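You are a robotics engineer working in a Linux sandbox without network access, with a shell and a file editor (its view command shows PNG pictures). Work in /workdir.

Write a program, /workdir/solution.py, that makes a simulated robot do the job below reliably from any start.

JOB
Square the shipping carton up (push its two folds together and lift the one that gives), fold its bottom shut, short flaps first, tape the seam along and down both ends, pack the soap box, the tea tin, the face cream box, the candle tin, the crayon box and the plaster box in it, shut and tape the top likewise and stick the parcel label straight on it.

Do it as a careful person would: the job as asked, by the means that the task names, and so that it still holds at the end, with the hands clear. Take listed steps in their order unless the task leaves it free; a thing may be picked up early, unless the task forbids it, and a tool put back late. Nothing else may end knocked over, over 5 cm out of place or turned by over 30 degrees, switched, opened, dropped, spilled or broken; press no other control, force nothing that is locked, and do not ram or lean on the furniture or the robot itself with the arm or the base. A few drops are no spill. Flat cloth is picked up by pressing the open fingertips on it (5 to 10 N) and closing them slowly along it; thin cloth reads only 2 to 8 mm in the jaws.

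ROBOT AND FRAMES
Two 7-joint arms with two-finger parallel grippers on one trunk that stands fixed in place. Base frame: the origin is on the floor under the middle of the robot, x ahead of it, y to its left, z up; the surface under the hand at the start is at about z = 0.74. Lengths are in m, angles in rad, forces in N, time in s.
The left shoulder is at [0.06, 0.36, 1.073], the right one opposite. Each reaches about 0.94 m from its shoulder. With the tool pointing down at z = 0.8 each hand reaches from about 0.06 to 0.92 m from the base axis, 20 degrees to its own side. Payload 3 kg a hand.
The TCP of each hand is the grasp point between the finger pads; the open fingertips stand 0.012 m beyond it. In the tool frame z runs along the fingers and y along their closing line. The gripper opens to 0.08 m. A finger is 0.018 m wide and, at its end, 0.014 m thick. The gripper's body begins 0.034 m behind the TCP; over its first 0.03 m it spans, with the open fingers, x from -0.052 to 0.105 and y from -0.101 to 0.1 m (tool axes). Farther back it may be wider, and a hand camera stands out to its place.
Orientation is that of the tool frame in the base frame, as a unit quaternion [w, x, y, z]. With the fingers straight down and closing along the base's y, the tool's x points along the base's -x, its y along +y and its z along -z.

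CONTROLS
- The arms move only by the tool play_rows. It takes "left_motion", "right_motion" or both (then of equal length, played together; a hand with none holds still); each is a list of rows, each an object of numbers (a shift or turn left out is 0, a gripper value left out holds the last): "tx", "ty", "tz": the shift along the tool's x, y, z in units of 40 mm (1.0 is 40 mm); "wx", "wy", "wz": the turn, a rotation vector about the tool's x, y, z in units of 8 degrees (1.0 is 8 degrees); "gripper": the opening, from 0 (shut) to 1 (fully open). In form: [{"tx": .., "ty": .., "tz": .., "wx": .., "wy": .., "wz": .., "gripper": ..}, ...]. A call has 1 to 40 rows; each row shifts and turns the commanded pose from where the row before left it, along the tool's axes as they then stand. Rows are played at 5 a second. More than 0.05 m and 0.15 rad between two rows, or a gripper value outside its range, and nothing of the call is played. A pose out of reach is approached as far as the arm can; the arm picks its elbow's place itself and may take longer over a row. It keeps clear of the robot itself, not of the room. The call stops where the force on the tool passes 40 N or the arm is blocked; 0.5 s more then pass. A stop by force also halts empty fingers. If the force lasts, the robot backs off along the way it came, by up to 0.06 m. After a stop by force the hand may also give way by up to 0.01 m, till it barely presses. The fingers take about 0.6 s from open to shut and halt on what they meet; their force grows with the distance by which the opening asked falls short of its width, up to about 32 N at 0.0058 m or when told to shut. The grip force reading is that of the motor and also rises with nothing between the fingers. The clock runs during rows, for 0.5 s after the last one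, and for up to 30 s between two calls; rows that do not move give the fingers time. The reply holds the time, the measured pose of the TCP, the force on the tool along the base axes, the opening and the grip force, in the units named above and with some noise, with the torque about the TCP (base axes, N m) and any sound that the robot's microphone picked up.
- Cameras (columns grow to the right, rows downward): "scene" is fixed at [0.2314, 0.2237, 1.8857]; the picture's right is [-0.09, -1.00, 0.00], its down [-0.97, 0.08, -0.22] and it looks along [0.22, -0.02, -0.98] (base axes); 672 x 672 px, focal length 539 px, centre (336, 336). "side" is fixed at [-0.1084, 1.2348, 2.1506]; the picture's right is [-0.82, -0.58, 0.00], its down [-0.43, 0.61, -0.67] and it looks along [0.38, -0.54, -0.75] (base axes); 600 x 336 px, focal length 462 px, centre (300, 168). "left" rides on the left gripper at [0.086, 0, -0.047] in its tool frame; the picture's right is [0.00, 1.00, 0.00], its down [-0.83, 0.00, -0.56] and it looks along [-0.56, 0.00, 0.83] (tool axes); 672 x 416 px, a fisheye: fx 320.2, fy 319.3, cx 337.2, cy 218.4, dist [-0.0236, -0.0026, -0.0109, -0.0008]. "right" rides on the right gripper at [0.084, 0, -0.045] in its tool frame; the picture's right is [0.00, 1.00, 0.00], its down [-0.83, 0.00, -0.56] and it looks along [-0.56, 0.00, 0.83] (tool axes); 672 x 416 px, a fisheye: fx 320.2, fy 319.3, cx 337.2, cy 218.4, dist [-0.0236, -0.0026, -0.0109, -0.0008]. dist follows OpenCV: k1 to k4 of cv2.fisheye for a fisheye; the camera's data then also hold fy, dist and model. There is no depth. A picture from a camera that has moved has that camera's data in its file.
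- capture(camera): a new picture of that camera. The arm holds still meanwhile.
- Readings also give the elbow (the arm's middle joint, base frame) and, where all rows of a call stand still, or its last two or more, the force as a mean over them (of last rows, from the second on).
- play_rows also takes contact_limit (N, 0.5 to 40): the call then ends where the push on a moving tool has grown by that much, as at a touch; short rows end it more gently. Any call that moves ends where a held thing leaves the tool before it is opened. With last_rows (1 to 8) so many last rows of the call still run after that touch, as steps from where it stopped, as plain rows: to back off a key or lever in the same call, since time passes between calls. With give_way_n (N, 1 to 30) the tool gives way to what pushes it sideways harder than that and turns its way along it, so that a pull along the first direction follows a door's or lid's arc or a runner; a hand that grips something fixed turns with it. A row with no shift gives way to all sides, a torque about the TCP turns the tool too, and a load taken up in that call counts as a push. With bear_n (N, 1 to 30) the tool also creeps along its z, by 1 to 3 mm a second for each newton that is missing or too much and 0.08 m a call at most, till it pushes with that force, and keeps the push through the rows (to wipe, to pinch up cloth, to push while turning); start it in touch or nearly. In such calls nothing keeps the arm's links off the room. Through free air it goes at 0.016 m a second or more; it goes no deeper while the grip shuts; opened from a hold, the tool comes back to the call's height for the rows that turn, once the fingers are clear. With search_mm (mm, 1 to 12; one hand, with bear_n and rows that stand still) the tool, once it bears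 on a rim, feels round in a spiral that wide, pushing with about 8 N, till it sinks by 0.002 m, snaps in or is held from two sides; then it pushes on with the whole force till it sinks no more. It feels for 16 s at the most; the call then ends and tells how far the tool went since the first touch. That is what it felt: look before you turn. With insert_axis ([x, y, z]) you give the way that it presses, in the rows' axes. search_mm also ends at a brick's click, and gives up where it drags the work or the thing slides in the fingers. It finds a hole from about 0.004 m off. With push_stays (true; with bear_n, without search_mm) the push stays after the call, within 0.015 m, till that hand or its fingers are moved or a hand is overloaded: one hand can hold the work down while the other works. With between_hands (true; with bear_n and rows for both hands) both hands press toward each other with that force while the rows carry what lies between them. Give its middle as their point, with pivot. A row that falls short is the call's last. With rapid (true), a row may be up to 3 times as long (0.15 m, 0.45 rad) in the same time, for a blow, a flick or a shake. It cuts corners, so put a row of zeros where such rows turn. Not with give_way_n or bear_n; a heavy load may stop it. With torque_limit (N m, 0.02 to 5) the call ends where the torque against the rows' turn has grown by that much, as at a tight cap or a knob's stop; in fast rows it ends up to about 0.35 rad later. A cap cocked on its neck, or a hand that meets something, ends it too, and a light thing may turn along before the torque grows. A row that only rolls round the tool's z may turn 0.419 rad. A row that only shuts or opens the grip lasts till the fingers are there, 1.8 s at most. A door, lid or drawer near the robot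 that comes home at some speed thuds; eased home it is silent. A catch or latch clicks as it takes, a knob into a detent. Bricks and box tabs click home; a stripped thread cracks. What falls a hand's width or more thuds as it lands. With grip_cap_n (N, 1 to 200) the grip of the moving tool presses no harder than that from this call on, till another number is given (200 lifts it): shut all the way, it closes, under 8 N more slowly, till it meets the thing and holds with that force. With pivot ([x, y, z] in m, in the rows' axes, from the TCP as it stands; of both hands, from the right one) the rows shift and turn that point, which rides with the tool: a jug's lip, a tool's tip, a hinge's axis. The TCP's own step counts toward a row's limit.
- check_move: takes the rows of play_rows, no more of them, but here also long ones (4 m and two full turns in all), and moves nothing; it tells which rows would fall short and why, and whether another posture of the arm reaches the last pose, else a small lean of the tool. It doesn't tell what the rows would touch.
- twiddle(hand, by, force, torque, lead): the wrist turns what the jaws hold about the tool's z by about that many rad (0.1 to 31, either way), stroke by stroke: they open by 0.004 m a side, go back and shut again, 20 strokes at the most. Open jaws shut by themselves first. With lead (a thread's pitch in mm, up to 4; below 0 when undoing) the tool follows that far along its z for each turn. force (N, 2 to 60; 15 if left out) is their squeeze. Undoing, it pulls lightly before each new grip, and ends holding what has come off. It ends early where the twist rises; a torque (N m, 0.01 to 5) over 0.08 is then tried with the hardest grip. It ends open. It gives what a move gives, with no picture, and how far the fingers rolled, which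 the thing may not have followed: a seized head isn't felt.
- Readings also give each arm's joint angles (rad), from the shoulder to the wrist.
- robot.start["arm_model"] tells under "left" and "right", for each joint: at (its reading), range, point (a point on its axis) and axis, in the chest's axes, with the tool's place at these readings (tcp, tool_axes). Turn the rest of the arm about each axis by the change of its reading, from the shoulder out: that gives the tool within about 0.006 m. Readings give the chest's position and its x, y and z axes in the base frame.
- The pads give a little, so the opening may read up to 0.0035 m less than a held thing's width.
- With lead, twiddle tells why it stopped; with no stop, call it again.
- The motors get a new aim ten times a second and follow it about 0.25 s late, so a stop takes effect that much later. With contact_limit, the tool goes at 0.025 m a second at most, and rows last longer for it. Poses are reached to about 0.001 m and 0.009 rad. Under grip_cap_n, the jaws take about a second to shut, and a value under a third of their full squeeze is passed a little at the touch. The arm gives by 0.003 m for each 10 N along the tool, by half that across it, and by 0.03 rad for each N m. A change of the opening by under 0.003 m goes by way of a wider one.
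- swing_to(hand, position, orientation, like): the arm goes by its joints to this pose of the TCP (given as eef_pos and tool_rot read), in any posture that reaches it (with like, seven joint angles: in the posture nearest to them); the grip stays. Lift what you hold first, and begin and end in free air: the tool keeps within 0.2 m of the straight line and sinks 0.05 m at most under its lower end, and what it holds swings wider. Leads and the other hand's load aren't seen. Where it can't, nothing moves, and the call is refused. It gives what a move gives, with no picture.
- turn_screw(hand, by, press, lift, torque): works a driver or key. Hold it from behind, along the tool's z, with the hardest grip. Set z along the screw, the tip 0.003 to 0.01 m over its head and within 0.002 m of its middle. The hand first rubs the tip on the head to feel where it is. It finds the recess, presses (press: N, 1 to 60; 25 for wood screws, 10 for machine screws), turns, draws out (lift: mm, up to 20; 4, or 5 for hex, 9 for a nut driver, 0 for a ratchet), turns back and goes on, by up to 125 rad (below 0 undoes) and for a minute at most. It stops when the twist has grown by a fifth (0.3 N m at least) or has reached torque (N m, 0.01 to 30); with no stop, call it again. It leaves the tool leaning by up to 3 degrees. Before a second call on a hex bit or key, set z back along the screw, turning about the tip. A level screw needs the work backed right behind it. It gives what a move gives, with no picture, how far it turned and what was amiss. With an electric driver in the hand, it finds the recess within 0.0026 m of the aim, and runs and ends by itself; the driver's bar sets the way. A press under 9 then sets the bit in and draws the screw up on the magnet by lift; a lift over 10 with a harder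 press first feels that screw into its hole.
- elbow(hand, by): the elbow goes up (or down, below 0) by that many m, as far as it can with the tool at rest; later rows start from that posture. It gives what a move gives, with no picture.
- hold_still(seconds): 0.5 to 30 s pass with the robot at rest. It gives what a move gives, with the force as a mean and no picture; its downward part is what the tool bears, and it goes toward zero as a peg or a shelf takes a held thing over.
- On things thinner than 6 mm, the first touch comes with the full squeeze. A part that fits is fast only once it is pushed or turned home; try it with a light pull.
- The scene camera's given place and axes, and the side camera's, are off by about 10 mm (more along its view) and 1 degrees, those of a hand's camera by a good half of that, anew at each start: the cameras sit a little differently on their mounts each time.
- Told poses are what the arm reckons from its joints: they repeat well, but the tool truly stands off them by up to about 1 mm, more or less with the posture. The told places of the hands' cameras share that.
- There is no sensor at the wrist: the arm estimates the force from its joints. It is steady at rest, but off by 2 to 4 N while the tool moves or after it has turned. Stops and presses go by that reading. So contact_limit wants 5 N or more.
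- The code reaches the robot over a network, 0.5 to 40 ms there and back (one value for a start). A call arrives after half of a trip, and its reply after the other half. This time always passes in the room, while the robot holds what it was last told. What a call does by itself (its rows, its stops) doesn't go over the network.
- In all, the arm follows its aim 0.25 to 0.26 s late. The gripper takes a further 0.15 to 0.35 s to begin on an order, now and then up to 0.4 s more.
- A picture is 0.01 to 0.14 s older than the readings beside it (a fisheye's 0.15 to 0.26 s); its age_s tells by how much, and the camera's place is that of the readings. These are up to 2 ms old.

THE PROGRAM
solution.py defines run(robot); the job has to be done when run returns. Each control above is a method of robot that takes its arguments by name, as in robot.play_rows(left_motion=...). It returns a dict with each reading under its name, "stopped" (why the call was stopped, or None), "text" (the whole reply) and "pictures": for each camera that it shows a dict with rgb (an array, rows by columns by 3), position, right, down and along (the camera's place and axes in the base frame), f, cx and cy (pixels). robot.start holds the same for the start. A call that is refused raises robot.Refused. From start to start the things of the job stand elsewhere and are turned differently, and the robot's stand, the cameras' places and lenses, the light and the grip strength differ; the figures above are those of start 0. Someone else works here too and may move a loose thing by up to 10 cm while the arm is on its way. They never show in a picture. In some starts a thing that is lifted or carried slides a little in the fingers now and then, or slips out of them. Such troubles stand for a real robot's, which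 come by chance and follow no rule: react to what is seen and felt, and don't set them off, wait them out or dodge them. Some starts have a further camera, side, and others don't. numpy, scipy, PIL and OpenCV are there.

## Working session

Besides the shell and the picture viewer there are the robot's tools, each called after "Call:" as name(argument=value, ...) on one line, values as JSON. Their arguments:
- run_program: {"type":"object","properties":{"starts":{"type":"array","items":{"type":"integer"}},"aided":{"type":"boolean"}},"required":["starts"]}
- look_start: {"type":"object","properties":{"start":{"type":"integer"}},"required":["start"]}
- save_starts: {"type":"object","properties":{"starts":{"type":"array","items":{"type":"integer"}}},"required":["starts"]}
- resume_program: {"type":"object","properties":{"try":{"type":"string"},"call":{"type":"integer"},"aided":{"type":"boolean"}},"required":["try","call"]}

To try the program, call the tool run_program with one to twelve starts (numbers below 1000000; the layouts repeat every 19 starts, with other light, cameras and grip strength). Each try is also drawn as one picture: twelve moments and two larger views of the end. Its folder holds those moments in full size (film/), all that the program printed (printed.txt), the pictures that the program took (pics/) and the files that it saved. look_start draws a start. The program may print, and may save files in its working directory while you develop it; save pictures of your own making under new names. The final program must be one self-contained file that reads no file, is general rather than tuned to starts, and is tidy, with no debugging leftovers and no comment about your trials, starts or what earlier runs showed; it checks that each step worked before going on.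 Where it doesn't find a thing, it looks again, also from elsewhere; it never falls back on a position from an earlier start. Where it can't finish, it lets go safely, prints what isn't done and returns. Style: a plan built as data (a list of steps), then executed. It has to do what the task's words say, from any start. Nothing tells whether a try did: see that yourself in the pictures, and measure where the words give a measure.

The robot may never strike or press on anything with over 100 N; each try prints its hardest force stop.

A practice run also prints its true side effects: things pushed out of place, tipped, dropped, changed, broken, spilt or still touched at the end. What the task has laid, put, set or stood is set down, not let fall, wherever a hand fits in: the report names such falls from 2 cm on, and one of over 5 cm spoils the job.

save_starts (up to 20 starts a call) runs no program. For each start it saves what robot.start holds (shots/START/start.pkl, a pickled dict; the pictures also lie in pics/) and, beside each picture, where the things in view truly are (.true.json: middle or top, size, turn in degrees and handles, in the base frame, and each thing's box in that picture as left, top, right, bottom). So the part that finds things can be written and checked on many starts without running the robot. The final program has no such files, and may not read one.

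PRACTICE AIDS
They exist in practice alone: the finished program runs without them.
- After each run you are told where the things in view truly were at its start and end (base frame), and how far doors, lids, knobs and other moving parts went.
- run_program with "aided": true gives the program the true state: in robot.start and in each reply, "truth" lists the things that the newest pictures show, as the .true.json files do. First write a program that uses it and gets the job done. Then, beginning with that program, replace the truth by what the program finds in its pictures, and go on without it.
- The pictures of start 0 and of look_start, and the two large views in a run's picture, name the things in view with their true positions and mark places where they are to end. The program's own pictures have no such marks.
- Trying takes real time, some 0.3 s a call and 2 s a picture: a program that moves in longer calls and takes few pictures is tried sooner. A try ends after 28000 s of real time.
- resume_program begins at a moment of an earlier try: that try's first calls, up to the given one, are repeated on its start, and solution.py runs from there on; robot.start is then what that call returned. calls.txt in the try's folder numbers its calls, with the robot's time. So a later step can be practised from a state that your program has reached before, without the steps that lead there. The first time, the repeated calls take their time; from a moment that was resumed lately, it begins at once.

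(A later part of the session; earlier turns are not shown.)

View /workdir/pics/m0.png

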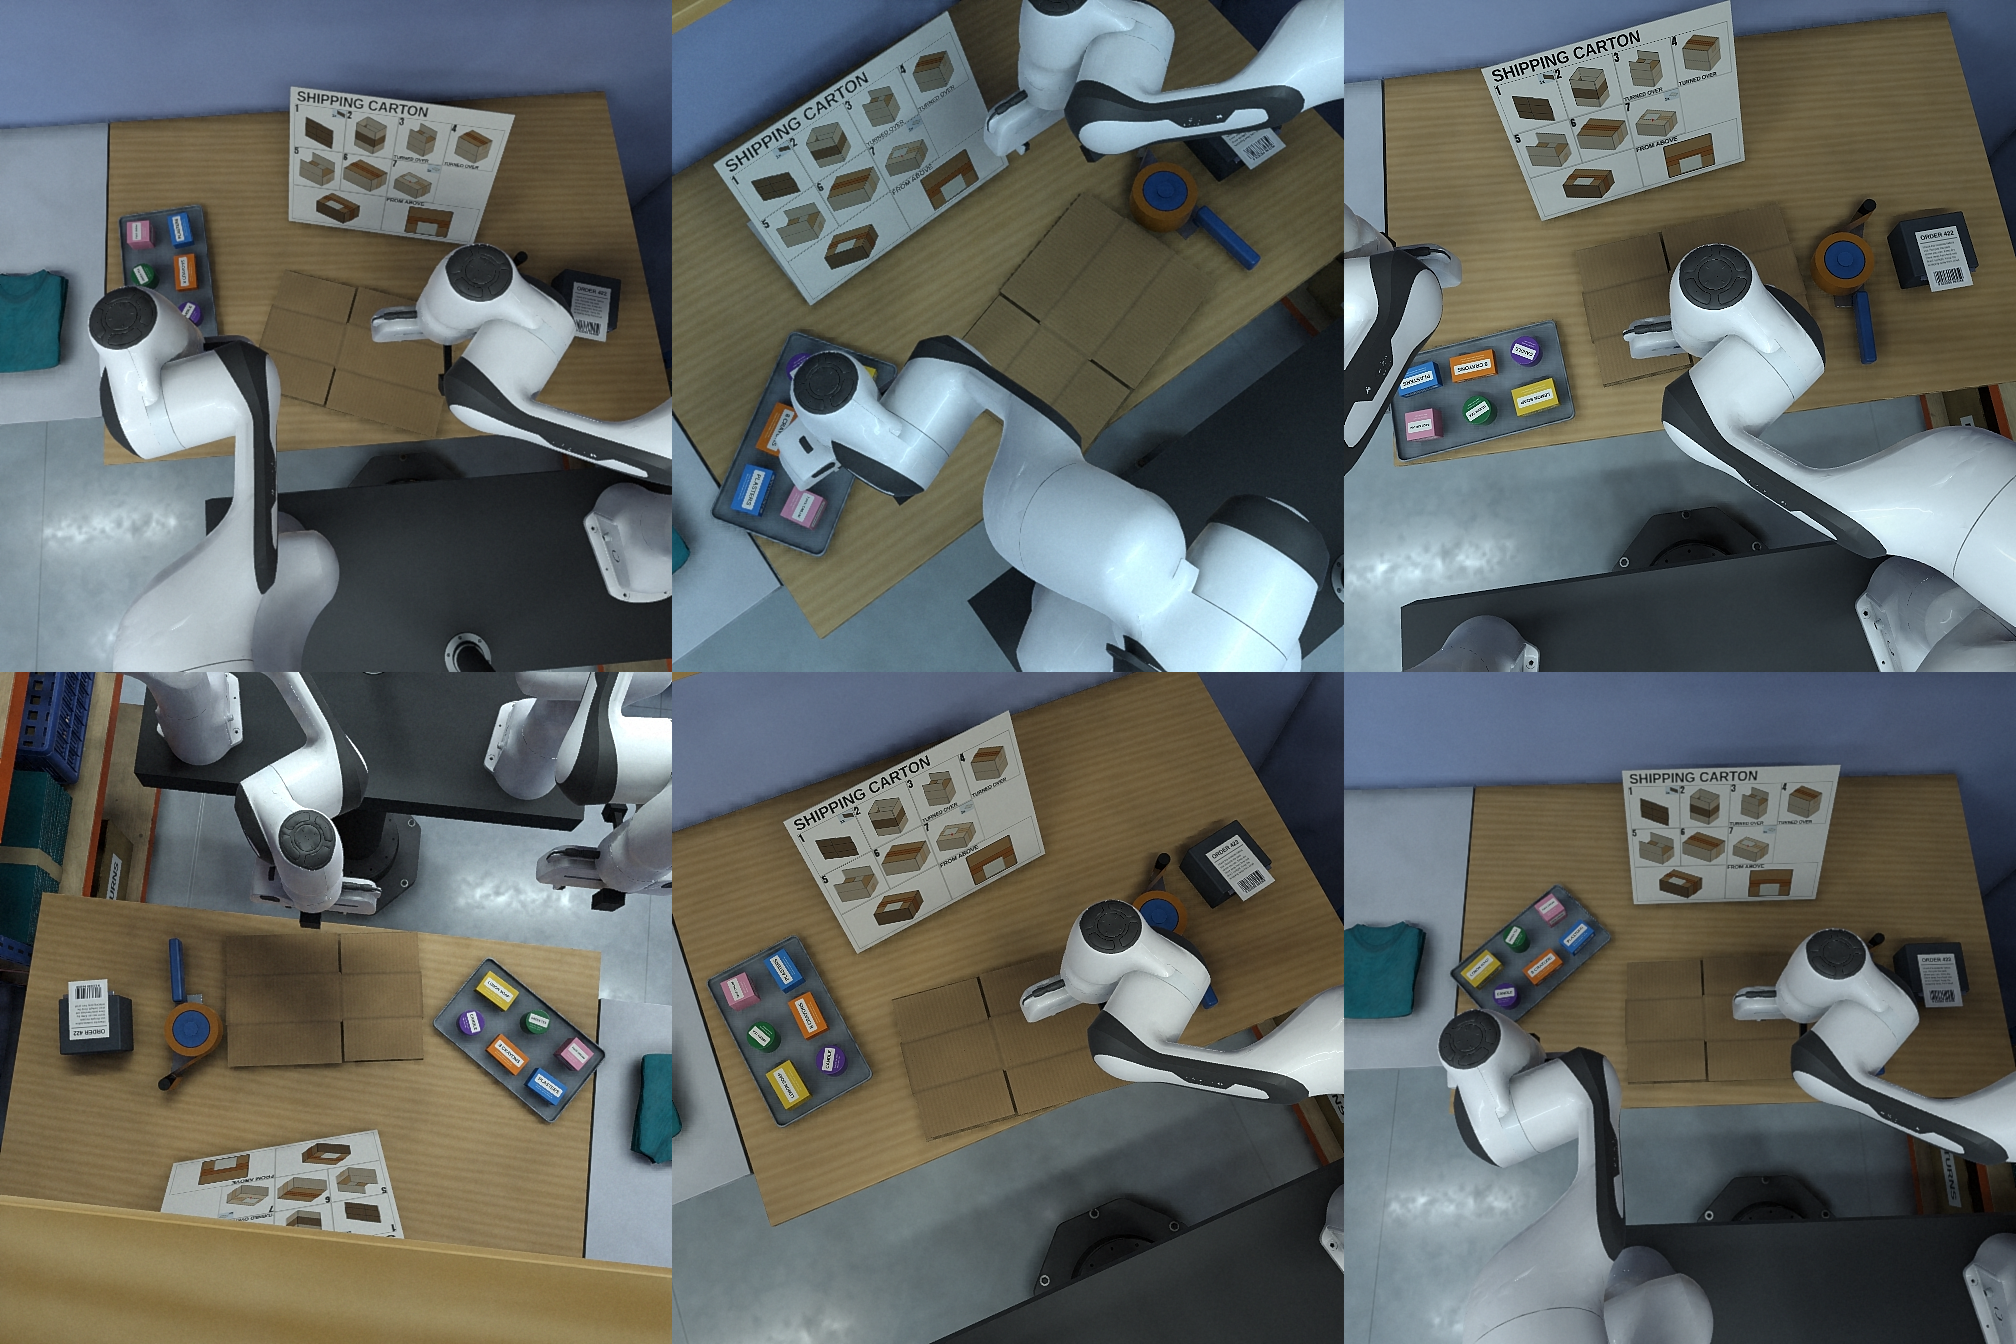

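View /workdir/pics/m6.png

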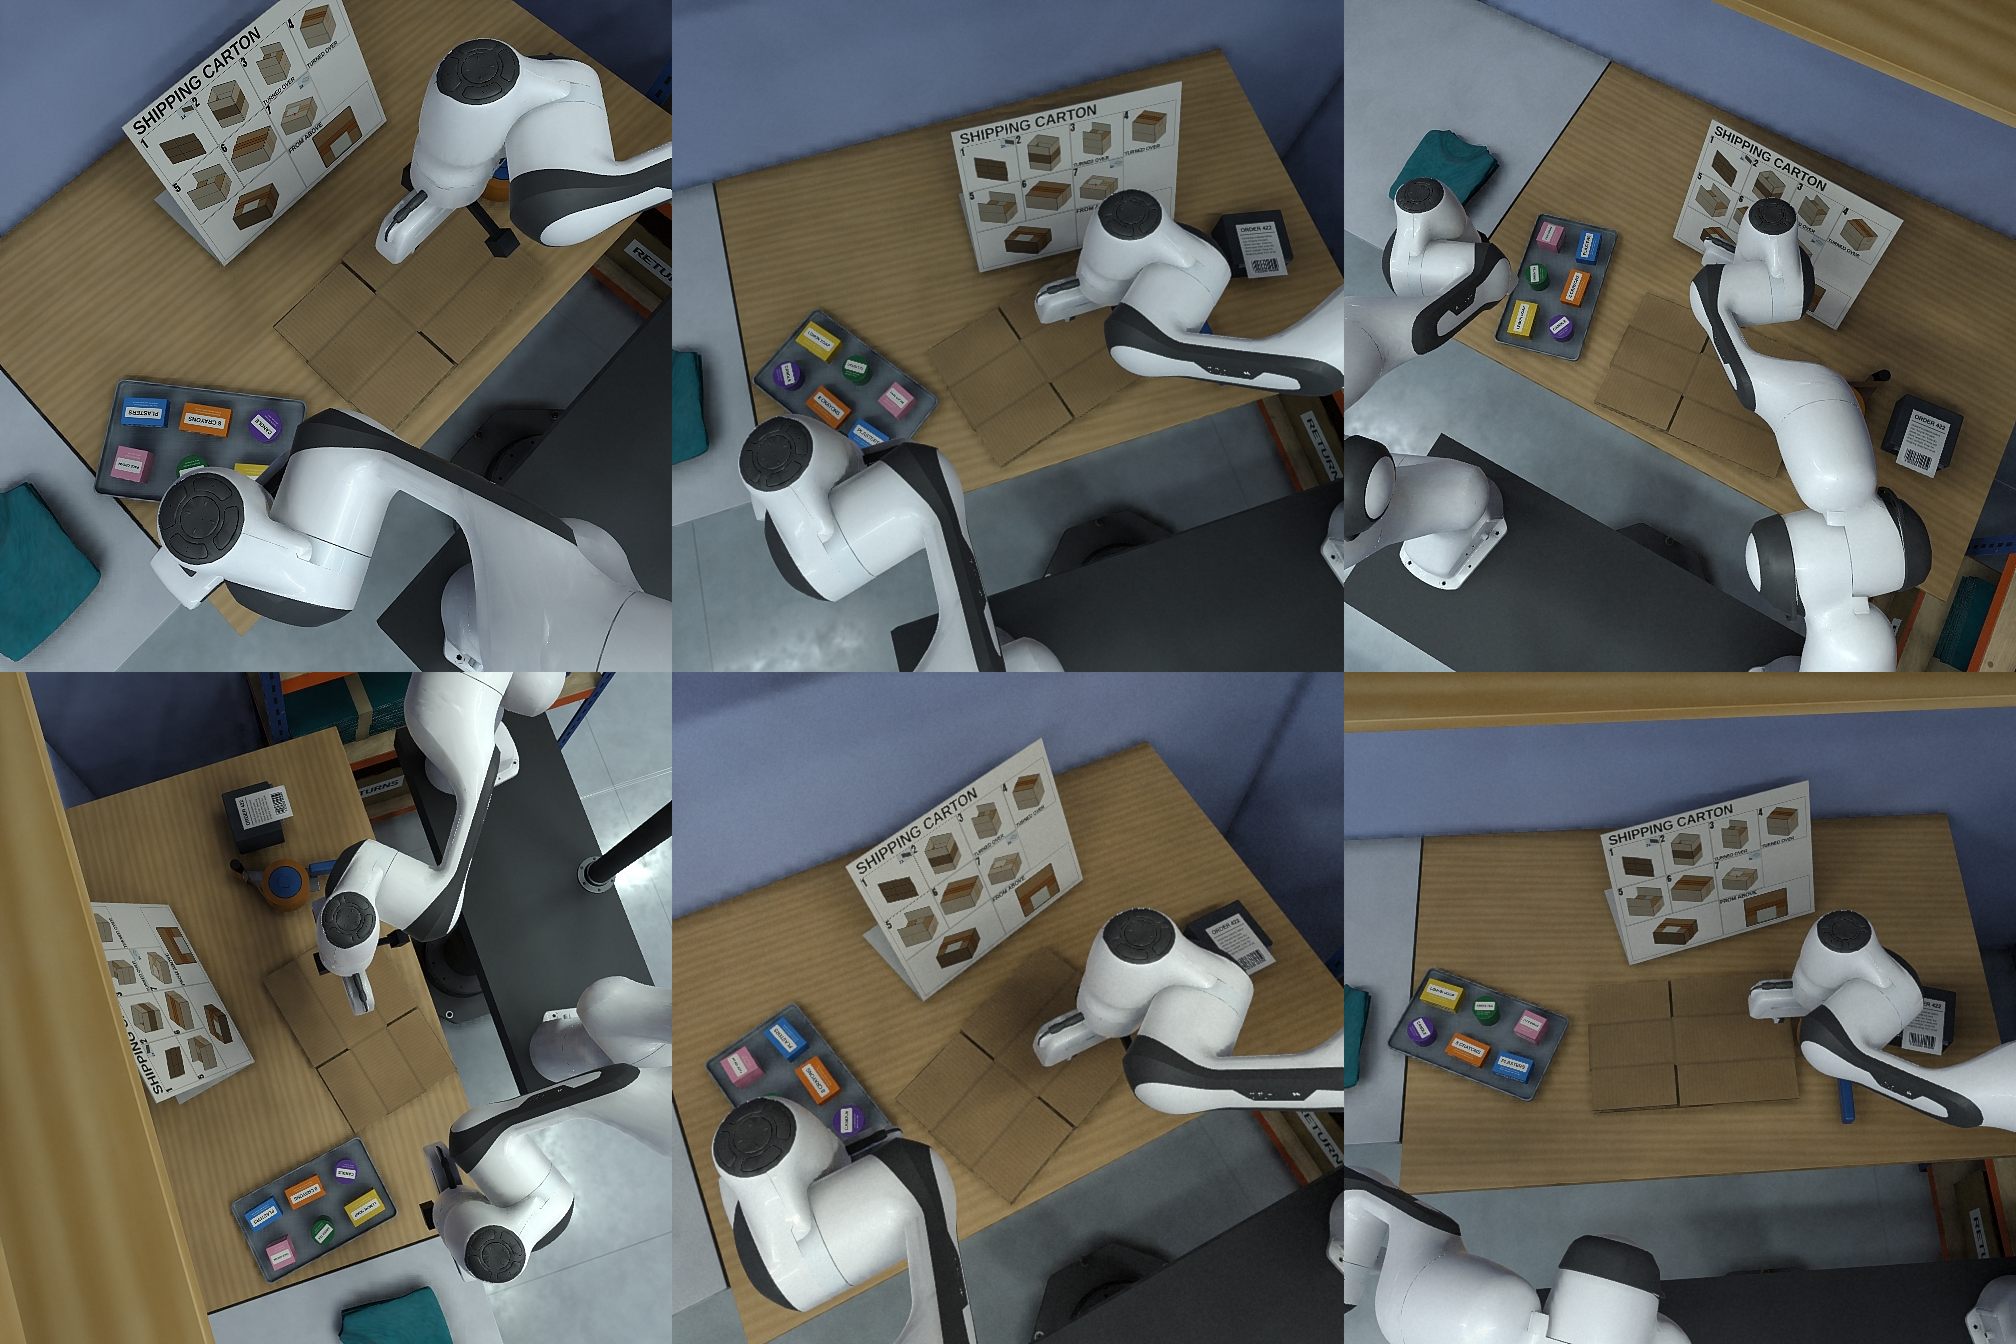

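View /workdir/pics/m12.png

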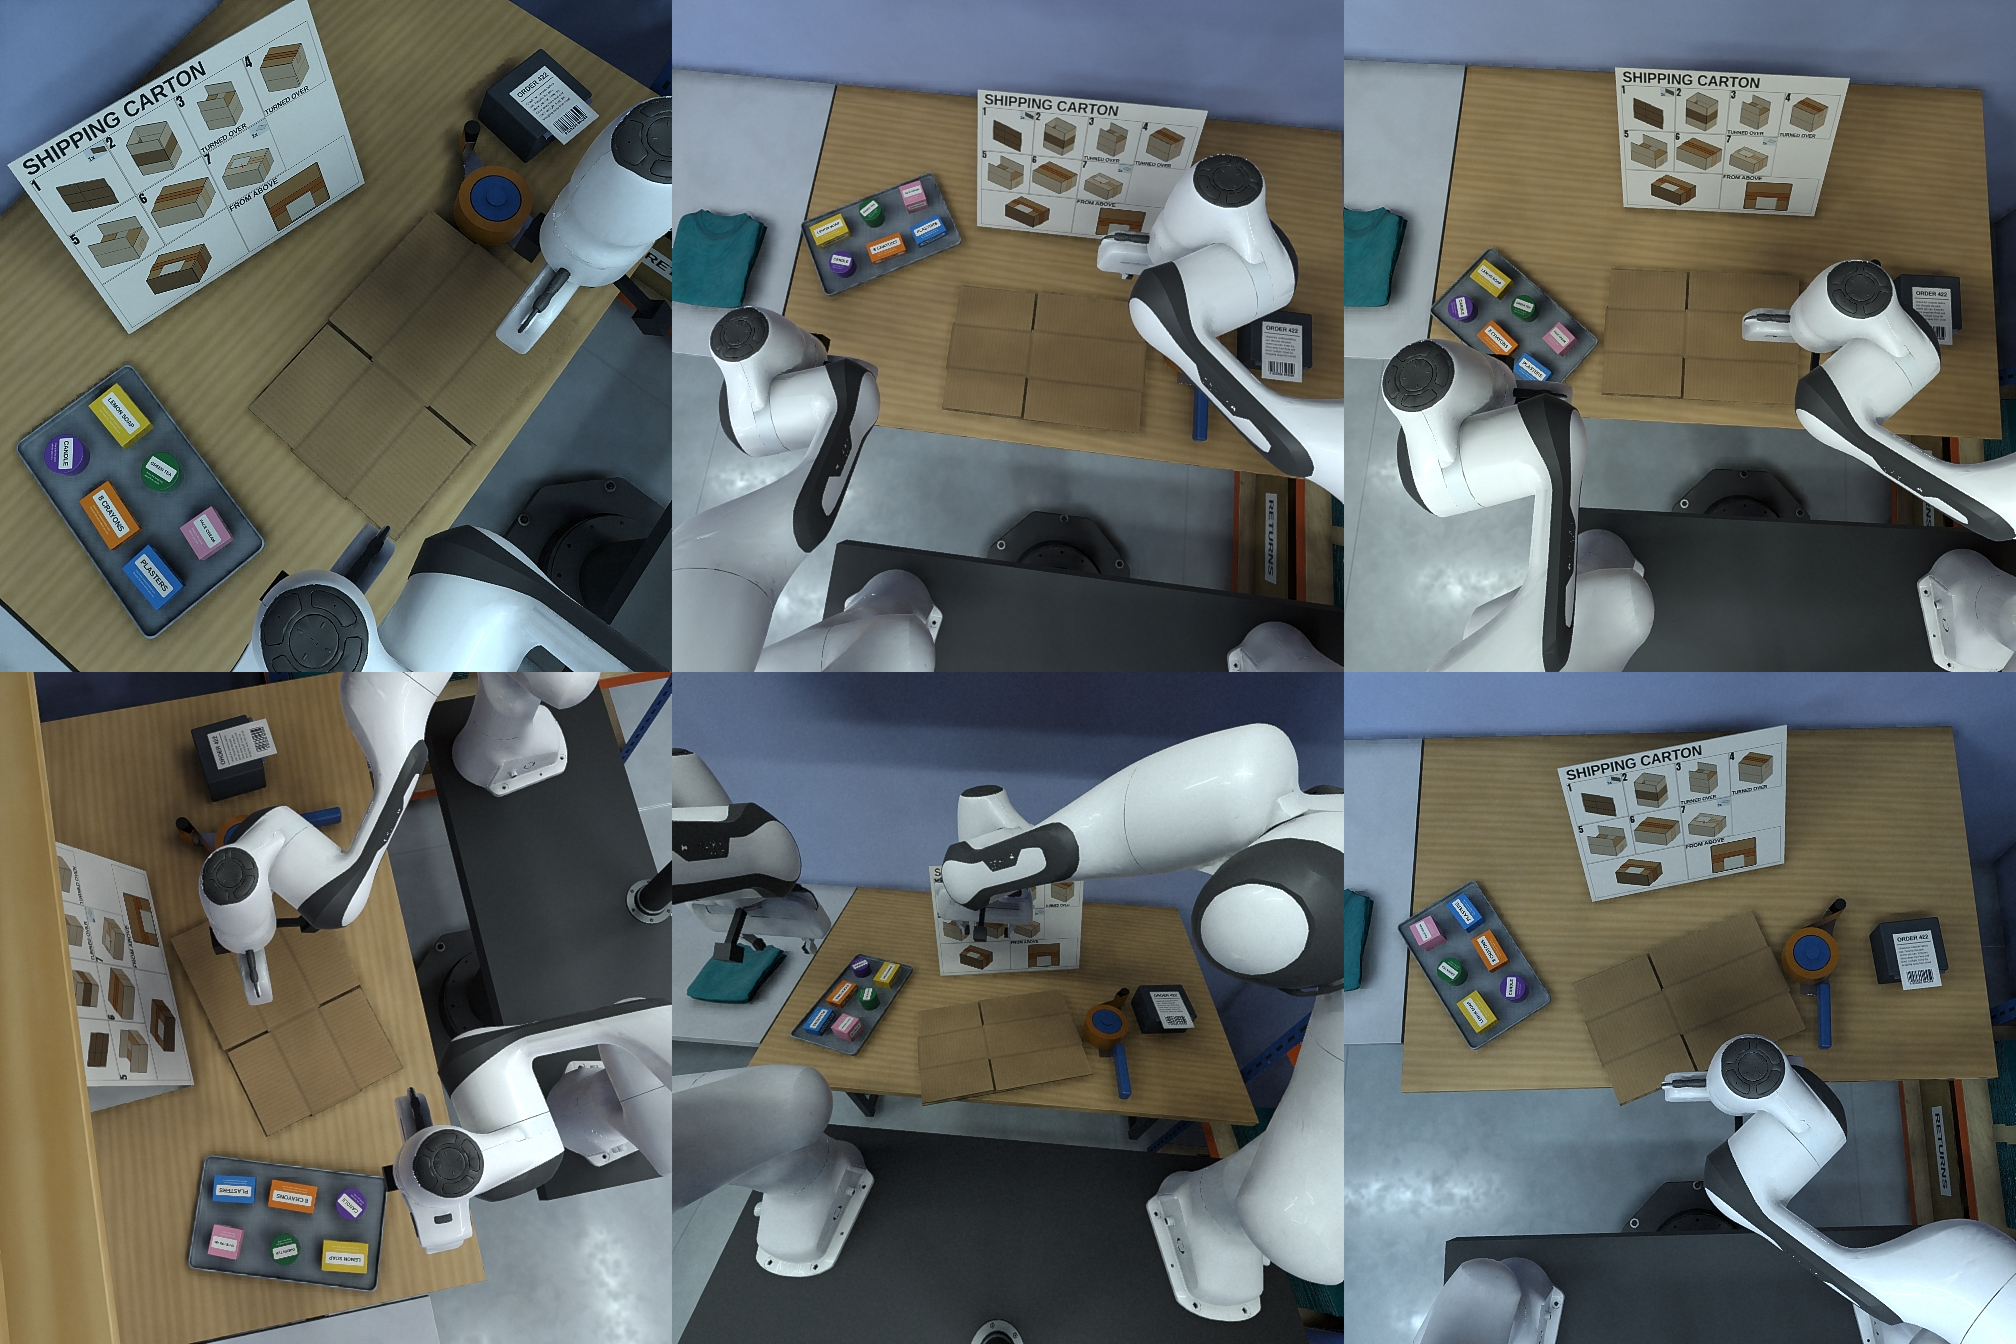

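View /workdir/shots/18/pics/000_scene.png

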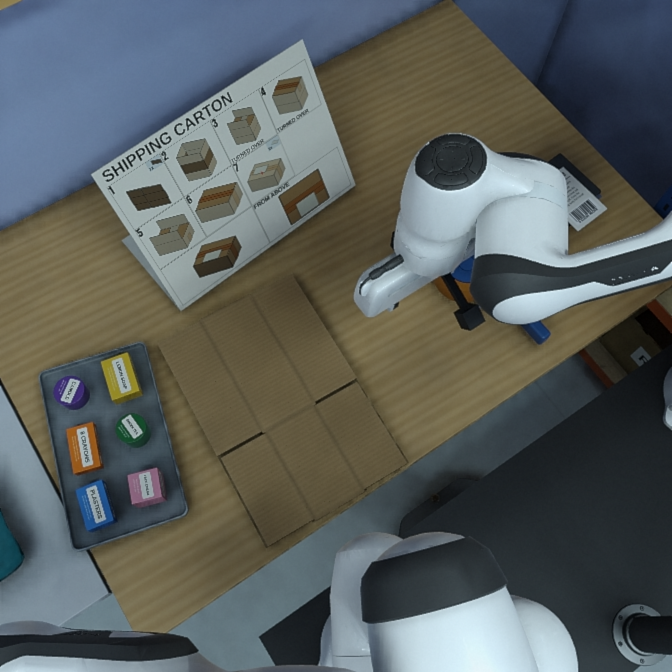

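```bash
mkdir -p /workdir/dev && cd /workdir/dev && cat > lib0.py <<'EOF'
import math
import time
import cv2
import numpy as np
from scipy.spatial.transform import Rotation as Rot

TABLE = 0.74
X, Y, Z = np.eye(3)
HANDS = ("left", "right")
A = lambda *v: np.array(v, float)
rad = math.radians

def unit(v):
    v = np.asarray(v, float)
    return v / np.linalg.norm(v)

def turn(axis, deg):
    return Rot.from_rotvec(unit(axis) * rad(deg)).as_matrix()

def frame(z, x):
    z = unit(z); x = unit(np.asarray(x, float) - z * np.dot(x, z))
    return np.column_stack([x, np.cross(z, x), z])

def pose(p, R=np.eye(3)):
    T = np.eye(4); T[:3, :3] = R; T[:3, 3] = p
    return T

inv = np.linalg.inv
DOWN = frame(-Z, -X)

def between(a, b, s):
    w = Rot.from_matrix(a[:3, :3].T @ b[:3, :3]).as_rotvec()
    return pose(a[:3, 3] + s * (b[:3, 3] - a[:3, 3]), a[:3, :3] @ Rot.from_rotvec(w * s).as_matrix())

def gap(a, b):
    return np.linalg.norm(a[:3, 3] - b[:3, 3]), Rot.from_matrix(a[:3, :3].T @ b[:3, :3]).magnitude()

def row(a, b):
    d = inv(a) @ b
    v = np.r_[d[:3, 3] / 0.04, Rot.from_matrix(d[:3, :3]).as_rotvec() / rad(8)]
    return dict(zip(("tx", "ty", "tz", "wx", "wy", "wz"), map(float, v)))

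class Rig:
    def __init__(self, robot):
        self.robot = robot
        self.last = robot.start
        self.aim = {h: self.at(h) for h in HANDS}
    def at(self, h):
        w, x, y, z = self.last[h + "_tool_rot"]
        return pose(self.last[h + "_eef_pos"], Rot.from_quat([x, y, z, w]).as_matrix())
    def force(self, h):
        return np.array(self.last[h + "_force"])
    def joints(self, h):
        return np.array(self.last[h + "_joint angles"])
    def move(self, left=None, right=None, speed=0.2, spin=0.65, grip=None, **kw):
        ways = {h: ([w] if isinstance(w, np.ndarray) else list(w)) for h, w in (("left", left), ("right", right)) if w is not None}
        n = max(len(w) for w in ways.values())
        cur = {h: self.aim[h] for h in ways}
        steps = []
        for i in range(n):
            nxt = {h: w[min(i, len(w) - 1)] for h, w in ways.items()}
            k = max(1, max(math.ceil(max(gap(cur[h], nxt[h])[0] / (speed * .2), gap(cur[h], nxt[h])[1] / (spin * .2)) - 1e-6) for h in ways))
            steps += [{h: between(cur[h], nxt[h], (j + 1) / k) for h in ways} for j in range(k)]
            cur = nxt
        for i in range(0, len(steps), 40):
            rows = {h: [] for h in ways}
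            for s in steps[i:i + 40]:
                for h in ways:
                    r = row(self.aim[h], s[h])
                    if grip is not None and h in grip: r["gripper"] = grip[h] / 0.08
                    rows[h].append(r); self.aim[h] = s[h]
            self.last = self.robot.play_rows(**{h + "_motion": r for h, r in rows.items()}, **kw)
            if self.last["stopped"]:
                print("STOP", self.last["stopped"])
                for h in ways: self.aim[h] = self.at(h)
                return False
        return True
    def grip(self, h, w, **kw):
        self.last = self.robot.play_rows(**{h + "_motion": [{"gripper": w / .08}]}, **kw)
        return self.last[h + "_opening"]
    def swing(self, h, T, like=None):
        x, y, z, w = Rot.from_matrix(T[:3, :3]).as_quat()
        kw = {} if like is None else {"like": [float(v) for v in like]}
        self.last = self.robot.swing_to(hand=h, position=T[:3, 3].tolist(), orientation=[w, x, y, z], **kw)
        self.aim[h] = self.at(h)
    def still(self, s=0.5):
        self.last = self.robot.hold_still(seconds=s)
    def shot(self, cam):
        self.last = self.robot.capture(camera=cam)
        return self.last["pictures"][cam]
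    def say(self, tag=""):
        for h in HANDS:
            g = gap(self.at(h), self.aim[h])
            print(f"{tag} t={self.last['t']:.1f} {h[0]} p={np.round(self.at(h)[:3,3],4)} err={g[0]*1000:.1f}mm/{math.degrees(g[1]):.1f} F={np.round(self.force(h),1)} op={self.last[h+'_opening']} q={np.round(self.joints(h),2)}")

CAM = pose([0.085, 0, -0.046], np.column_stack([[0, 1, 0], [-0.829, 0, -0.559], [-0.559, 0, 0.829]]))
def look_pose(eye, target, down):
    z = unit(np.asarray(target, float) - eye)
    d = unit(np.asarray(down, float) - z * np.dot(down, z))
    T = pose(eye, np.column_stack([np.cross(d, z), d, z])) @ inv(CAM)
    return pose(T[:3, 3], Rot.from_matrix(T[:3, :3]).as_matrix())
EOF
cat > e1.py <<'EOF'
def run(robot):
    np.set_printoptions(suppress=True, linewidth=200)
    g = Rig(robot)
    print([k for k in robot.start], [m for m in dir(robot) if not m.startswith('_')])
    g.move(left=pose([0.35, 0.55, 1.05], DOWN), right=pose([0.55, -0.1, 1.05], DOWN)); g.say()
    print(g.last['text']); print(list(g.last), list(g.last['pictures']))
    def look(h, eye, tgt, down):
        T = look_pose(A(*eye), tgt, down)
        try:
            g.swing(h, T)
        except robot.Refused as e:
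            print('refused', eye, e); return
        g.say(str(eye)); g.shot(h)
    look('right', (0.62, 0.0, 1.05), (0.85, 0.0, 0.87), Z)
    look('right', (0.45, -0.225, 1.0), (0.50, -0.225, 0.77), X)
    print(g.last['text']); print(g.last.get('truth'))
    look('right', (0.52, -0.225, 0.93), (0.58, -0.225, 0.77), X)
    look('right', (0.40, -0.225, 0.92), (0.48, -0.225, 0.77), X)
    look('right', (0.50, -0.08, 0.90), (0.50, -0.225, 0.77), -Y)
    look('right', (0.50, -0.05, 0.85), (0.50, -0.225, 0.77), -Y)
    look('right', (0.50, -0.225, 1.0), (0.55, -0.225, 0.77), X)
    look('right', (0.50, -0.33, 0.94), (0.50, -0.225, 0.77), Y)
    look('right', (0.45, -0.38, 0.98), (0.53, -0.38, 0.815), X)
    look('right', (0.33, -0.38, 0.88), (0.53, -0.38, 0.8), X)
    look('right', (0.33, -0.5, 1.0), (0.53, -0.38, 0.8), X)
    look('right', (0.52, -0.56, 0.87), (0.53, -0.38, 0.8), Y)
    look('left', (0.48, 0.33, 0.93), (0.48, 0.25, 0.74), -Y)
    look('left', (0.25, 0.2, 0.85), (0.4, 0.2, 0.74), X)
    g.move(left=pose([0.3, 0.6, 1.05], DOWN))
    g.shot('scene'); print(g.last.get('truth'))
    g.shot('side')
EOF
cat lib0.py e1.py > ../solution.py
```

```text
(no output)
```

Call:
run_program(starts=[6], aided=true)

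```text
start 6: the program ran to its end; ended at 38 s after 32 calls; force stops 0; side effects: none; picture: runs/002_start6/film.png
truly, at the start (base frame, m): shipping carton middle [0.483, 0.16, 0.742], turned -90.0 degrees; soap box middle [0.446, 0.473, 0.758], turned 41.0 degrees; shipping carton inside top [0.438, 0.16, 0.828], turned -90.0 degrees; tea tin middle [0.525, 0.534, 0.765], turned 58.0 degrees; face cream box middle [0.604, 0.595, 0.765], turned 34.0 degrees; candle tin middle [0.498, 0.405, 0.761], turned 3.0 degrees; crayon box middle [0.577, 0.466, 0.754], turned 36.0 degrees; plaster box middle [0.656, 0.527, 0.757], turned 42.0 degrees; parcel label middle [0.532, -0.38, 0.815], turned -90.0 degrees; shipping carton back wall middle [0.483, -0.01, 0.752], turned to 178.0 degrees (shut 90.0, open 0.0); picking tray middle [0.551, 0.5, 0.747], turned 38.0 degrees; shipping carton back bottom flap middle [0.389, -0.01, 0.752], turned to 0.0 degrees (shut 90.0, open 0.0); shipping carton back top flap middle [0.577, -0.01, 0.752], turned to 0.0 degrees (shut 90.0, open 0.0); shipping carton left wall middle [0.483, 0.195, 0.749], turned to 2.0 degrees (shut 90.0, open 0.0); shipping carton front bottom flap middle [0.389, 0.16, 0.742], turned to 0.0 degrees (shut 90.0, open 0.0); shipping carton front top flap middle [0.577, 0.16, 0.742], turned to 0.0 degrees (shut 90.0, open 0.0)
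truly, at the end (base frame, m): shipping carton middle [0.483, 0.16, 0.742], turned -90.0 degrees; soap box middle [0.446, 0.473, 0.758], turned 41.0 degrees; shipping carton inside top [0.438, 0.16, 0.828], turned -90.0 degrees; tea tin middle [0.525, 0.534, 0.765], turned 58.0 degrees; face cream box middle [0.604, 0.595, 0.765], turned 34.0 degrees; candle tin middle [0.498, 0.405, 0.761], turned 3.0 degrees; crayon box middle [0.577, 0.466, 0.754], turned 36.0 degrees; plaster box middle [0.656, 0.527, 0.757], turned 42.0 degrees; parcel label middle [0.532, -0.38, 0.815], turned -90.0 degrees; label feeder middle [0.558, -0.38, 0.777], turned -90.0 degrees; blue tape gun middle [0.498, -0.23, 0.769], turned 4.0 degrees; shipping carton left bottom flap middle [0.393, 0.195, 0.749], turned to 0.0 degrees (shut 90.0, open 0.0); picking tray middle [0.551, 0.5, 0.747], turned 38.0 degrees; shipping carton front bottom flap middle [0.389, 0.16, 0.742], turned to 0.0 degrees (shut 90.0, open 0.0); shipping carton left wall middle [0.483, 0.195, 0.749], turned to 2.0 degrees (shut 90.0, open 0.0); shipping carton left top flap middle [0.573, 0.195, 0.749], turned to 0.0 degrees (shut 90.0, open 0.0)
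truly, parts that move: shipping carton back wall turns from 90 (shut) to 0 (open) degrees: 178 at the start, 178 to 178 on the way, 178 at the end; shipping carton back bottom flap turns from 90 (shut) to 0 (open) degrees: 0 at the start, 0 to 0 on the way, 0 at the end; shipping carton back top flap turns from 90 (shut) to 0 (open) degrees: 0 at the start, 0 to 0 on the way, 0 at the end; shipping carton left wall turns from 90 (shut) to 0 (open) degrees: 2 at the start, 2 to 2 on the way, 2 at the end; shipping carton front bottom flap turns from 90 (shut) to 0 (open) degrees: 0 at the start, 0 to 0 on the way, 0 at the end; shipping carton front top flap turns from 90 (shut) to 0 (open) degrees: 0 at the start, 0 to 0 on the way, 0 at the end; shipping carton left top flap turns from 90 (shut) to 0 (open) degrees: 0 at the start, 0 to 0 on the way, 0 at the end; shipping carton right wall turns from 90 (shut) to 0 (open) degrees: 2 at the start, 2 to 2 on the way, 2 at the end
': [0.24, 0.101, 0.004], 'yaw': -90.0, 'tilt': 0, 'foot_top_z': [0.74, 0.743]}, {'name': 'soap box', 'centre': [0.446, 0.473, 0.758], 'size': [0.075, 0.048, 0.028], 'yaw': 41.0, 'tilt': 0, 'foot_top_z': [0.744, 0.772]}, {'name': 'shipping carton inside', 'top': [0.438, 0.16, 0.828], 'size': [0.228, 0.158], 'yaw': -90.0}, {'name': 'tea tin', 'centre': [0.525, 0.534, 0.765], 'size': [0.05, 0.05, 0.042], 'yaw': 58.0, 'tilt': 0, 'foot_top_z': [0.744, 0.786]}, {'name': 'face cream box', 'centre': [0.604, 0.595, 0.765], 'size': [0.048, 0.048, 0.042], 'yaw': 34.0, 'tilt': 0, 'foot_top_z': [0.744, 0.786]}, {'name': 'candle tin', 'centre': [0.498, 0.405, 0.761], 'size': [0.052, 0.052, 0.034], 'yaw': 3.0, 'tilt': 0, 'foot_top_z': [0.744, 0.778]}, {'name': 'crayon box', 'centre': [0.577, 0.466, 0.754], 'size':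 [0.078, 0.045, 0.02], 'yaw': 36.0, 'tilt': 0, 'foot_top_z': [0.744, 0.764]}, {'name': 'plaster box', 'centre': [0.656, 0.527, 0.757], 'size': [0.07, 0.044, 0.026], 'yaw': 42.0, 'tilt': 0, 'foot_top_z': [0.744, 0.77]}, {'name': 'parcel label', 'centre': [0.532, -0.38, 0.815], 'size': [0.076, 0.114, 0.0], 'yaw': -90.0, 'tilt': 0, 'foot_top_z': [0.814, 0.816]}, {'name': 'label feeder', 'centre': [0.558, -0.38, 0.777], 'size': [0.12, 0.118, 0.075], 'yaw': -90.0, 'tilt': 0, 'foot_top_z': [0.74, 0.815]}, {'name': 'blue tape gun', 'centre': [0.498, -0.23, 0.769], 'size': [0.307, 0.125, 0.058], 'yaw': 4.0, 'tilt': 0, 'foot_top_z': [0.74, 0.798], 'handles': [[0.406, -0.253, 0.769]]}, {'name': 'shipping carton left bottom flap', 'centre': [0.393, 0.195, 0.749], 'handles': [[0.358, 0.168, 0.75]], 'moves': 'turns', 'axis': [0.0, -1.0, 0.03], 'pivot': [0.436, 0.195, 0.749], 'now': 0.0, 'shut_open': [90.0, 0.0]}, {'name': 'picking tray', 'centre': [0.551, 0.5, 0.747], 'size': [0.32, 0.19, 0.014], 'yaw': 38.0, 'tilt': 0, 'foot_top_z': [0.74, 0.754]}, {'name': 'shipping carton front bottom flap', 'centre': [0.389, 0.16, 0.742], 'handles': [[0.354, 0.199, 0.742]], 'moves': 'turns', 'axis': [0.0, 1.0, 0.0], 'pivot': [0.432, 0.16, 0.742], 'now': 0.0, 'shut_open': [90.0, 0.0]}, {'name': 'shipping carton left wall', 'centre': [0.483, 0.195, 0.749], 'moves': 'turns', 'axis': [-1.0, 0.0, 0.0], 'pivot': [0.483, 0.11, 0.75], 'now': 2.0, 'shut_open': [90.0, 0.0]}, {'name': 'shipping carton left top flap', 'centre': [0.573, 0.195, 0.749], 'handles': [[0.608, 0.195, 0.749]], 'moves': 'turns', 'axis': [0.0, 1.0, -0.03], 'pivot': [0.53, 0.195, 0.749], 'now': 0.0, 'shut_open': [90.0, 0.0]}]
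```

```bash
cd /workdir/runs/002_start6; ls . pics film; cut -c1-260 printed.txt | head -100; cat calls.txt | cut -c1-200 | head
```

```text
.:
calls.txt
film
film.png
pics
printed.txt
solution.py

film:
00_0s.png
01_5s.png
02_5s.png
03_11s.png
04_18s.png
05_24s.png
06_24s.png
07_30s.png
08_38s.png
09_38s.png
10_38s.png
11_38s.png

pics:
000_left.json
000_left.png
000_right.json
000_right.png
000_scene.json
000_scene.png
000_side.json
000_side.png
003_right.json
003_right.png
006_right.json
006_right.png
008_right.json
008_right.png
010_right.json
010_right.png
013_right.json
013_right.png
015_right.json
015_right.png
017_right.json
017_right.png
020_right.json
020_right.png
022_right.json
022_right.png
025_right.json
025_right.png
027_right.json
027_right.png
029_right.json
029_right.png
032_left.json
032_left.png
034_left.json
034_left.png
037_scene.json
037_scene.png
038_side.json
038_side.png
['stopped', 'text', 't', 'left_eef_pos', 'left_tool_rot', 'left_force', 'left_torque', 'left_opening', 'left_gripper_force', 'left_joint angles', 'left_elbow', 'right_eef_pos', 'right_tool_rot', 'right_force', 'right_torque', 'right_opening', 'right_gripper_fo
 t=1.6 l p=[0.3492 0.5508 1.0503] err=1.2mm/0.2 F=[-1.2 -0.7 -1.1] op=0.0801 q=[-0.51 -0.62 -0.08  2.71 -0.05  1.04 -0.54]
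 t=1.6 r p=[ 0.5501 -0.1001  1.0498] err=0.2mm/0.3 F=[1.2 1.4 1.2] op=0.0801 q=[ 0.56  0.04 -0.08  2.08  0.01  1.02  0.48]
t: 1.6
left_eef_pos: [0.3492, 0.5508, 1.0503]
left_tool_rot: [0.001, 0.0, 1.0, -0.001]
left_force: [-1.2, -0.7, -1.1]
left_torque: [0.08, -0.18, 0.07]
left_opening: 0.0801
left_gripper_force: 0.1
left_joint angles: [-0.506, -0.618, -0.075, 2.712, -0.047, 1.045, -0.543]
left_elbow: [-0.0442, 0.3089, 1.378]
right_eef_pos: [0.5501, -0.1001, 1.0498]
right_tool_rot: [0.001, -0.001, 1.0, 0.002]
right_force: [1.2, 1.4, 1.2]
right_torque: [-0.37, 0.1, -0.07]
right_opening: 0.0801
right_gripper_force: 0.0
right_joint angles: [0.564, 0.04, -0.079, 2.077, 0.007, 1.021, 0.482]
right_elbow: [0.1431, -0.315, 1.3851]
left joints allow a turn about the tool's z of: [4.014, -3.665]
right joints allow a turn about the tool's z of: [1.571, -4.014]
chest position: [-0.0001, 0.0002, 1.073]
chest axes: [[1.0, 0.0, 0.0001], [0.0, 1.0, -0.0002], [-0.0001, 0.0002, 1.0]]
['stopped', 'text', 't', 'left_eef_pos', 'left_tool_rot', 'left_force', 'left_torque', 'left_opening', 'left_gripper_force', 'left_joint angles', 'left_elbow', 'right_eef_pos', 'right_tool_rot', 'right_force', 'right_torque', 'right_opening', 'right_gripper_fo
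(0.62, 0.0, 1.05) t=3.2 l p=[0.3494 0.5504 1.0502] err=0.7mm/0.1 F=[-1.4  0.3 -0.2] op=0.0801 q=[-0.51 -0.62 -0.07  2.71 -0.05  1.04 -0.54]
(0.62, 0.0, 1.05) t=3.2 r p=[0.7148 0.0009 1.0318] err=0.0mm/0.0 F=[ 1.2 -0.1  0.8] op=0.0801 q=[ 0.69  0.53 -0.2   1.52 -0.08  0.84  0.57]
(0.45, -0.225, 1.0) t=5.2 l p=[0.3498 0.5498 1.0501] err=0.3mm/0.0 F=[-1.2  0.6 -0.2] op=0.0801 q=[-0.51 -0.62 -0.07  2.71 -0.05  1.04 -0.54]
(0.45, -0.225, 1.0) t=5.2 r p=[ 0.5115 -0.2253  0.9256] err=0.0mm/0.0 F=[1.  0.9 0.4] op=0.0801 q=[ 0.3   0.18 -0.04  2.2   0.11  1.13  0.19]
taken
[{'name': 'shipping carton', 'centre': [0.483, 0.16, 0.742], 'size': [0.24, 0.101, 0.004], 'yaw': -90.0, 'tilt': 0, 'foot_top_z': [0.74, 0.743]}, {'name': 'soap box', 'centre': [0.446, 0.473, 0.758], 'size': [0.075, 0.048, 0.028], 'yaw': 41.0, 'tilt': 0, 'foot
(0.52, -0.225, 0.93) t=6.3 l p=[0.3495 0.5502 1.0502] err=0.6mm/0.1 F=[-1.1  0.1 -0.4] op=0.0801 q=[-0.51 -0.62 -0.07  2.71 -0.05  1.04 -0.54]
(0.52, -0.225, 0.93) t=6.3 r p=[ 0.5921 -0.2253  0.8656] err=0.0mm/0.0 F=[ 1.9 -0.3  1.3] op=0.0801 q=[ 0.28  0.41 -0.05  2.04  0.1   0.93  0.16]
(0.4, -0.225, 0.92) t=7.9 l p=[0.3496 0.5498 1.0502] err=0.5mm/0.0 F=[-0.8  1.2 -1.4] op=0.0801 q=[-0.5  -0.62 -0.07  2.71 -0.05  1.04 -0.54]
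(0.4, -0.225, 0.92) t=7.9 r p=[ 0.4797 -0.2251  0.8652] err=0.0mm/0.0 F=[ 0.8  0.3 -0.4] op=0.0801 q=[ 0.34  0.11 -0.04  2.53  0.06  0.59  0.25]
(0.5, -0.08, 0.9) t=10.8 l p=[0.3496 0.55   1.0502] err=0.4mm/0.0 F=[-1.1 -0.2 -1.9] op=0.0801 q=[-0.51 -0.62 -0.07  2.71 -0.05  1.04 -0.54]
(0.5, -0.08, 0.9) t=10.8 r p=[ 0.4999 -0.1734  0.8762] err=0.0mm/0.0 F=[ 3.7 -2.2  0.2] op=0.0801 q=[ 1.64  0.46 -1.15  2.39  0.31  0.7   1.83]
(0.5, -0.05, 0.85) t=12.6 l p=[0.3496 0.5501 1.0502] err=0.5mm/0.0 F=[-0.5  0.1 -1.5] op=0.0801 q=[-0.51 -0.62 -0.07  2.71 -0.05  1.04 -0.54]
(0.5, -0.05, 0.85) t=12.6 r p=[ 0.5003 -0.1462  0.855 ] err=0.0mm/0.0 F=[ 5.  -2.3 -0.3] op=0.0801 q=[ 1.87  1.14 -1.3   2.18  0.72  1.09  1.66]
(0.5, -0.225, 1.0) t=15.6 l p=[0.3497 0.5499 1.0501] err=0.3mm/0.0 F=[-0.8  0.2 -1.4] op=0.0801 q=[-0.51 -0.62 -0.07  2.71 -0.05  1.04 -0.54]
(0.5, -0.225, 1.0) t=15.6 r p=[ 0.5623 -0.2255  0.9258] err=0.0mm/0.0 F=[ 0.6  1.7 -0.6] op=0.0801 q=[ 0.91  0.4  -0.72  2.    0.35  1.25 -0.  ]
(0.5, -0.33, 0.94) t=18.0 l p=[0.3497 0.5499 1.0501] err=0.3mm/0.0 F=[-2.  -0.1 -1.4] op=0.0801 q=[-0.51 -0.62 -0.07  2.71 -0.05  1.04 -0.54]
(0.5, -0.33, 0.94) t=18.0 r p=[ 0.4996 -0.2463  0.8908] err=0.0mm/0.0 F=[-0.7  3.4  2.1] op=0.0801 q=[ 0.19  0.05  0.07  2.55 -0.08  0.55 -1.25]
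(0.45, -0.38, 0.98) t=20.4 l p=[0.3498 0.5499 1.0501] err=0.2mm/0.0 F=[-1.6  0.1 -1.5] op=0.0801 q=[-0.5  -0.62 -0.07  2.71 -0.05  1.04 -0.54]
(0.45, -0.38, 0.98) t=20.4 r p=[ 0.5274 -0.38    0.9222] err=0.0mm/0.0 F=[1.6 0.1 1.2] op=0.0801 q=[ 0.07  0.06 -0.11  2.39  0.    0.83 -0.05]
(0.33, -0.38, 0.88) t=24.1 l p=[0.3497 0.5499 1.0502] err=0.4mm/0.0 F=[-1.6  0.6 -1.3] op=0.0801 q=[-0.5  -0.62 -0.07  2.71 -0.05  1.04 -0.54]
(0.33, -0.38, 0.88) t=24.1 r p=[ 0.4265 -0.3802  0.8898] err=0.0mm/0.0 F=[1.7 1.9 2.9] op=0.0801 q=[-1.14 -0.67  1.47  2.89  2.16  0.48 -1.6 ]
(0.33, -0.5, 1.0) t=27.2 l p=[0.35   0.5496 1.0501] err=0.4mm/0.0 F=[-1.2 -0.3 -0.8] op=0.0801 q=[-0.5  -0.62 -0.07  2.71 -0.05  1.04 -0.54]
(0.33, -0.5, 1.0) t=27.2 r p=[ 0.4502 -0.4206  0.9752] err=0.0mm/0.0 F=[3.  2.1 0.5] op=0.0801 q=[-0.94 -0.39  0.6   2.71  1.04  0.96 -1.11]
(0.52, -0.56, 0.87) t=28.3 l p=[0.3501 0.5494 1.0501] err=0.6mm/0.0 F=[-1.  -0.2 -0.6] op=0.0801 q=[-0.5  -0.62 -0.07  2.71 -0.05  1.04 -0.54]
(0.52, -0.56, 0.87) t=28.3 r p=[ 0.4466 -0.4286  0.9568] err=0.0mm/0.0 F=[2.6 0.2 0. ] op=0.0801 q=[-0.96 -0.32  0.62  2.7   0.97  0.93 -1.16]
(0.48, 0.33, 0.93) t=30.2 l p=[0.4801 0.255  0.8685] err=0.0mm/0.0 F=[-1.5  1.5  0.5] op=0.0801 q=[ 0.07  0.08  0.21  2.57 -0.38  0.58 -0.98]
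(0.48, 0.33, 0.93) t=30.2 r p=[ 0.4468 -0.4288  0.9567] err=0.3mm/0.0 F=[ 1.6  1.2 -0.5] op=0.0801 q=[-0.96 -0.32  0.62  2.7   0.97  0.93 -1.16]
(0.25, 0.2, 0.85) t=33.9 l p=[0.3454 0.2004 0.8353] err=0.0mm/0.0 F=[-0.7 -0.2 -0.3] op=0.0801 q=[-0.82 -0.54  1.87  2.86  1.83  0.2  -0.68]
(0.25, 0.2, 0.85) t=33.9 r p=[ 0.447  -0.4283  0.9567] err=0.5mm/0.0 F=[2.1 1.1 0.9] op=0.0801 q=[-0.96 -0.32  0.62  2.7   0.97  0.93 -1.16]
[{'name': 'shipping carton', 'centre': [0.483, 0.16, 0.742], 'size': [0.24, 0.101, 0.004], 'yaw': -90.0, 'tilt': 0, 'foot_top_z': [0.74, 0.743]}, {'name': 'soap box', 'centre': [0.446, 0.473, 0.758], 'size': [0.075, 0.048, 0.028], 'yaw': 41.0, 'tilt': 0, 'foot
1 1.6 s play_rows
2 3.2 s swing_to
3 3.2 s capture
4 5.2 s swing_to
5 5.2 s capture
6 6.3 s swing_to
7 6.3 s capture
8 7.9 s swing_to
9 7.9 s capture
10 10.8 s swing_to
```

```bash
cd /workdir/dev; cat > mont.py <<'EOF'
#!/usr/bin/env python3
"""mont.py out cols scale gamma files..."""
import sys, numpy as np
from PIL import Image, ImageDraw
out,cols,sc,gam=sys.argv[1],int(sys.argv[2]),float(sys.argv[3]),float(sys.argv[4])
ims=[]
for f in sys.argv[5:]:
    crop=None
    if ':' in f: f,c=f.split(':'); crop=tuple(map(int,c.split(',')))
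    im=Image.open(f).convert('RGB')
    if crop: im=im.crop(crop)
    im=im.resize((int(im.width*sc),int(im.height*sc)),Image.LANCZOS)
    im=Image.fromarray((255*(np.asarray(im)/255.)**gam).astype('uint8'))
    ImageDraw.Draw(im).text((3,3),f.split('/')[-1],fill=(255,255,0)); ims.append(im)
w=max(i.width for i in ims);h=max(i.height for i in ims)
W=Image.new('RGB',(w*min(cols,len(ims)),h*((len(ims)+cols-1)//cols)))
for i,im in enumerate(ims): W.paste(im,(w*(i%cols),h*(i//cols)))
W.save('/workdir/pics/'+out+'.png')
EOF
chmod +x mont.py; cd ../runs/002_start6/pics; /workdir/dev/mont.py a 2 1.4 0.6 006_right.png 008_right.png 010_right.png 013_right.png 015_right.png 020_right.png; /workdir/dev/mont.py b 2 1.2 0.7 003_right.png 022_right.png 025_right.png 027_right.png 032_left.png 034_left.png
```

```text
(no output)
```

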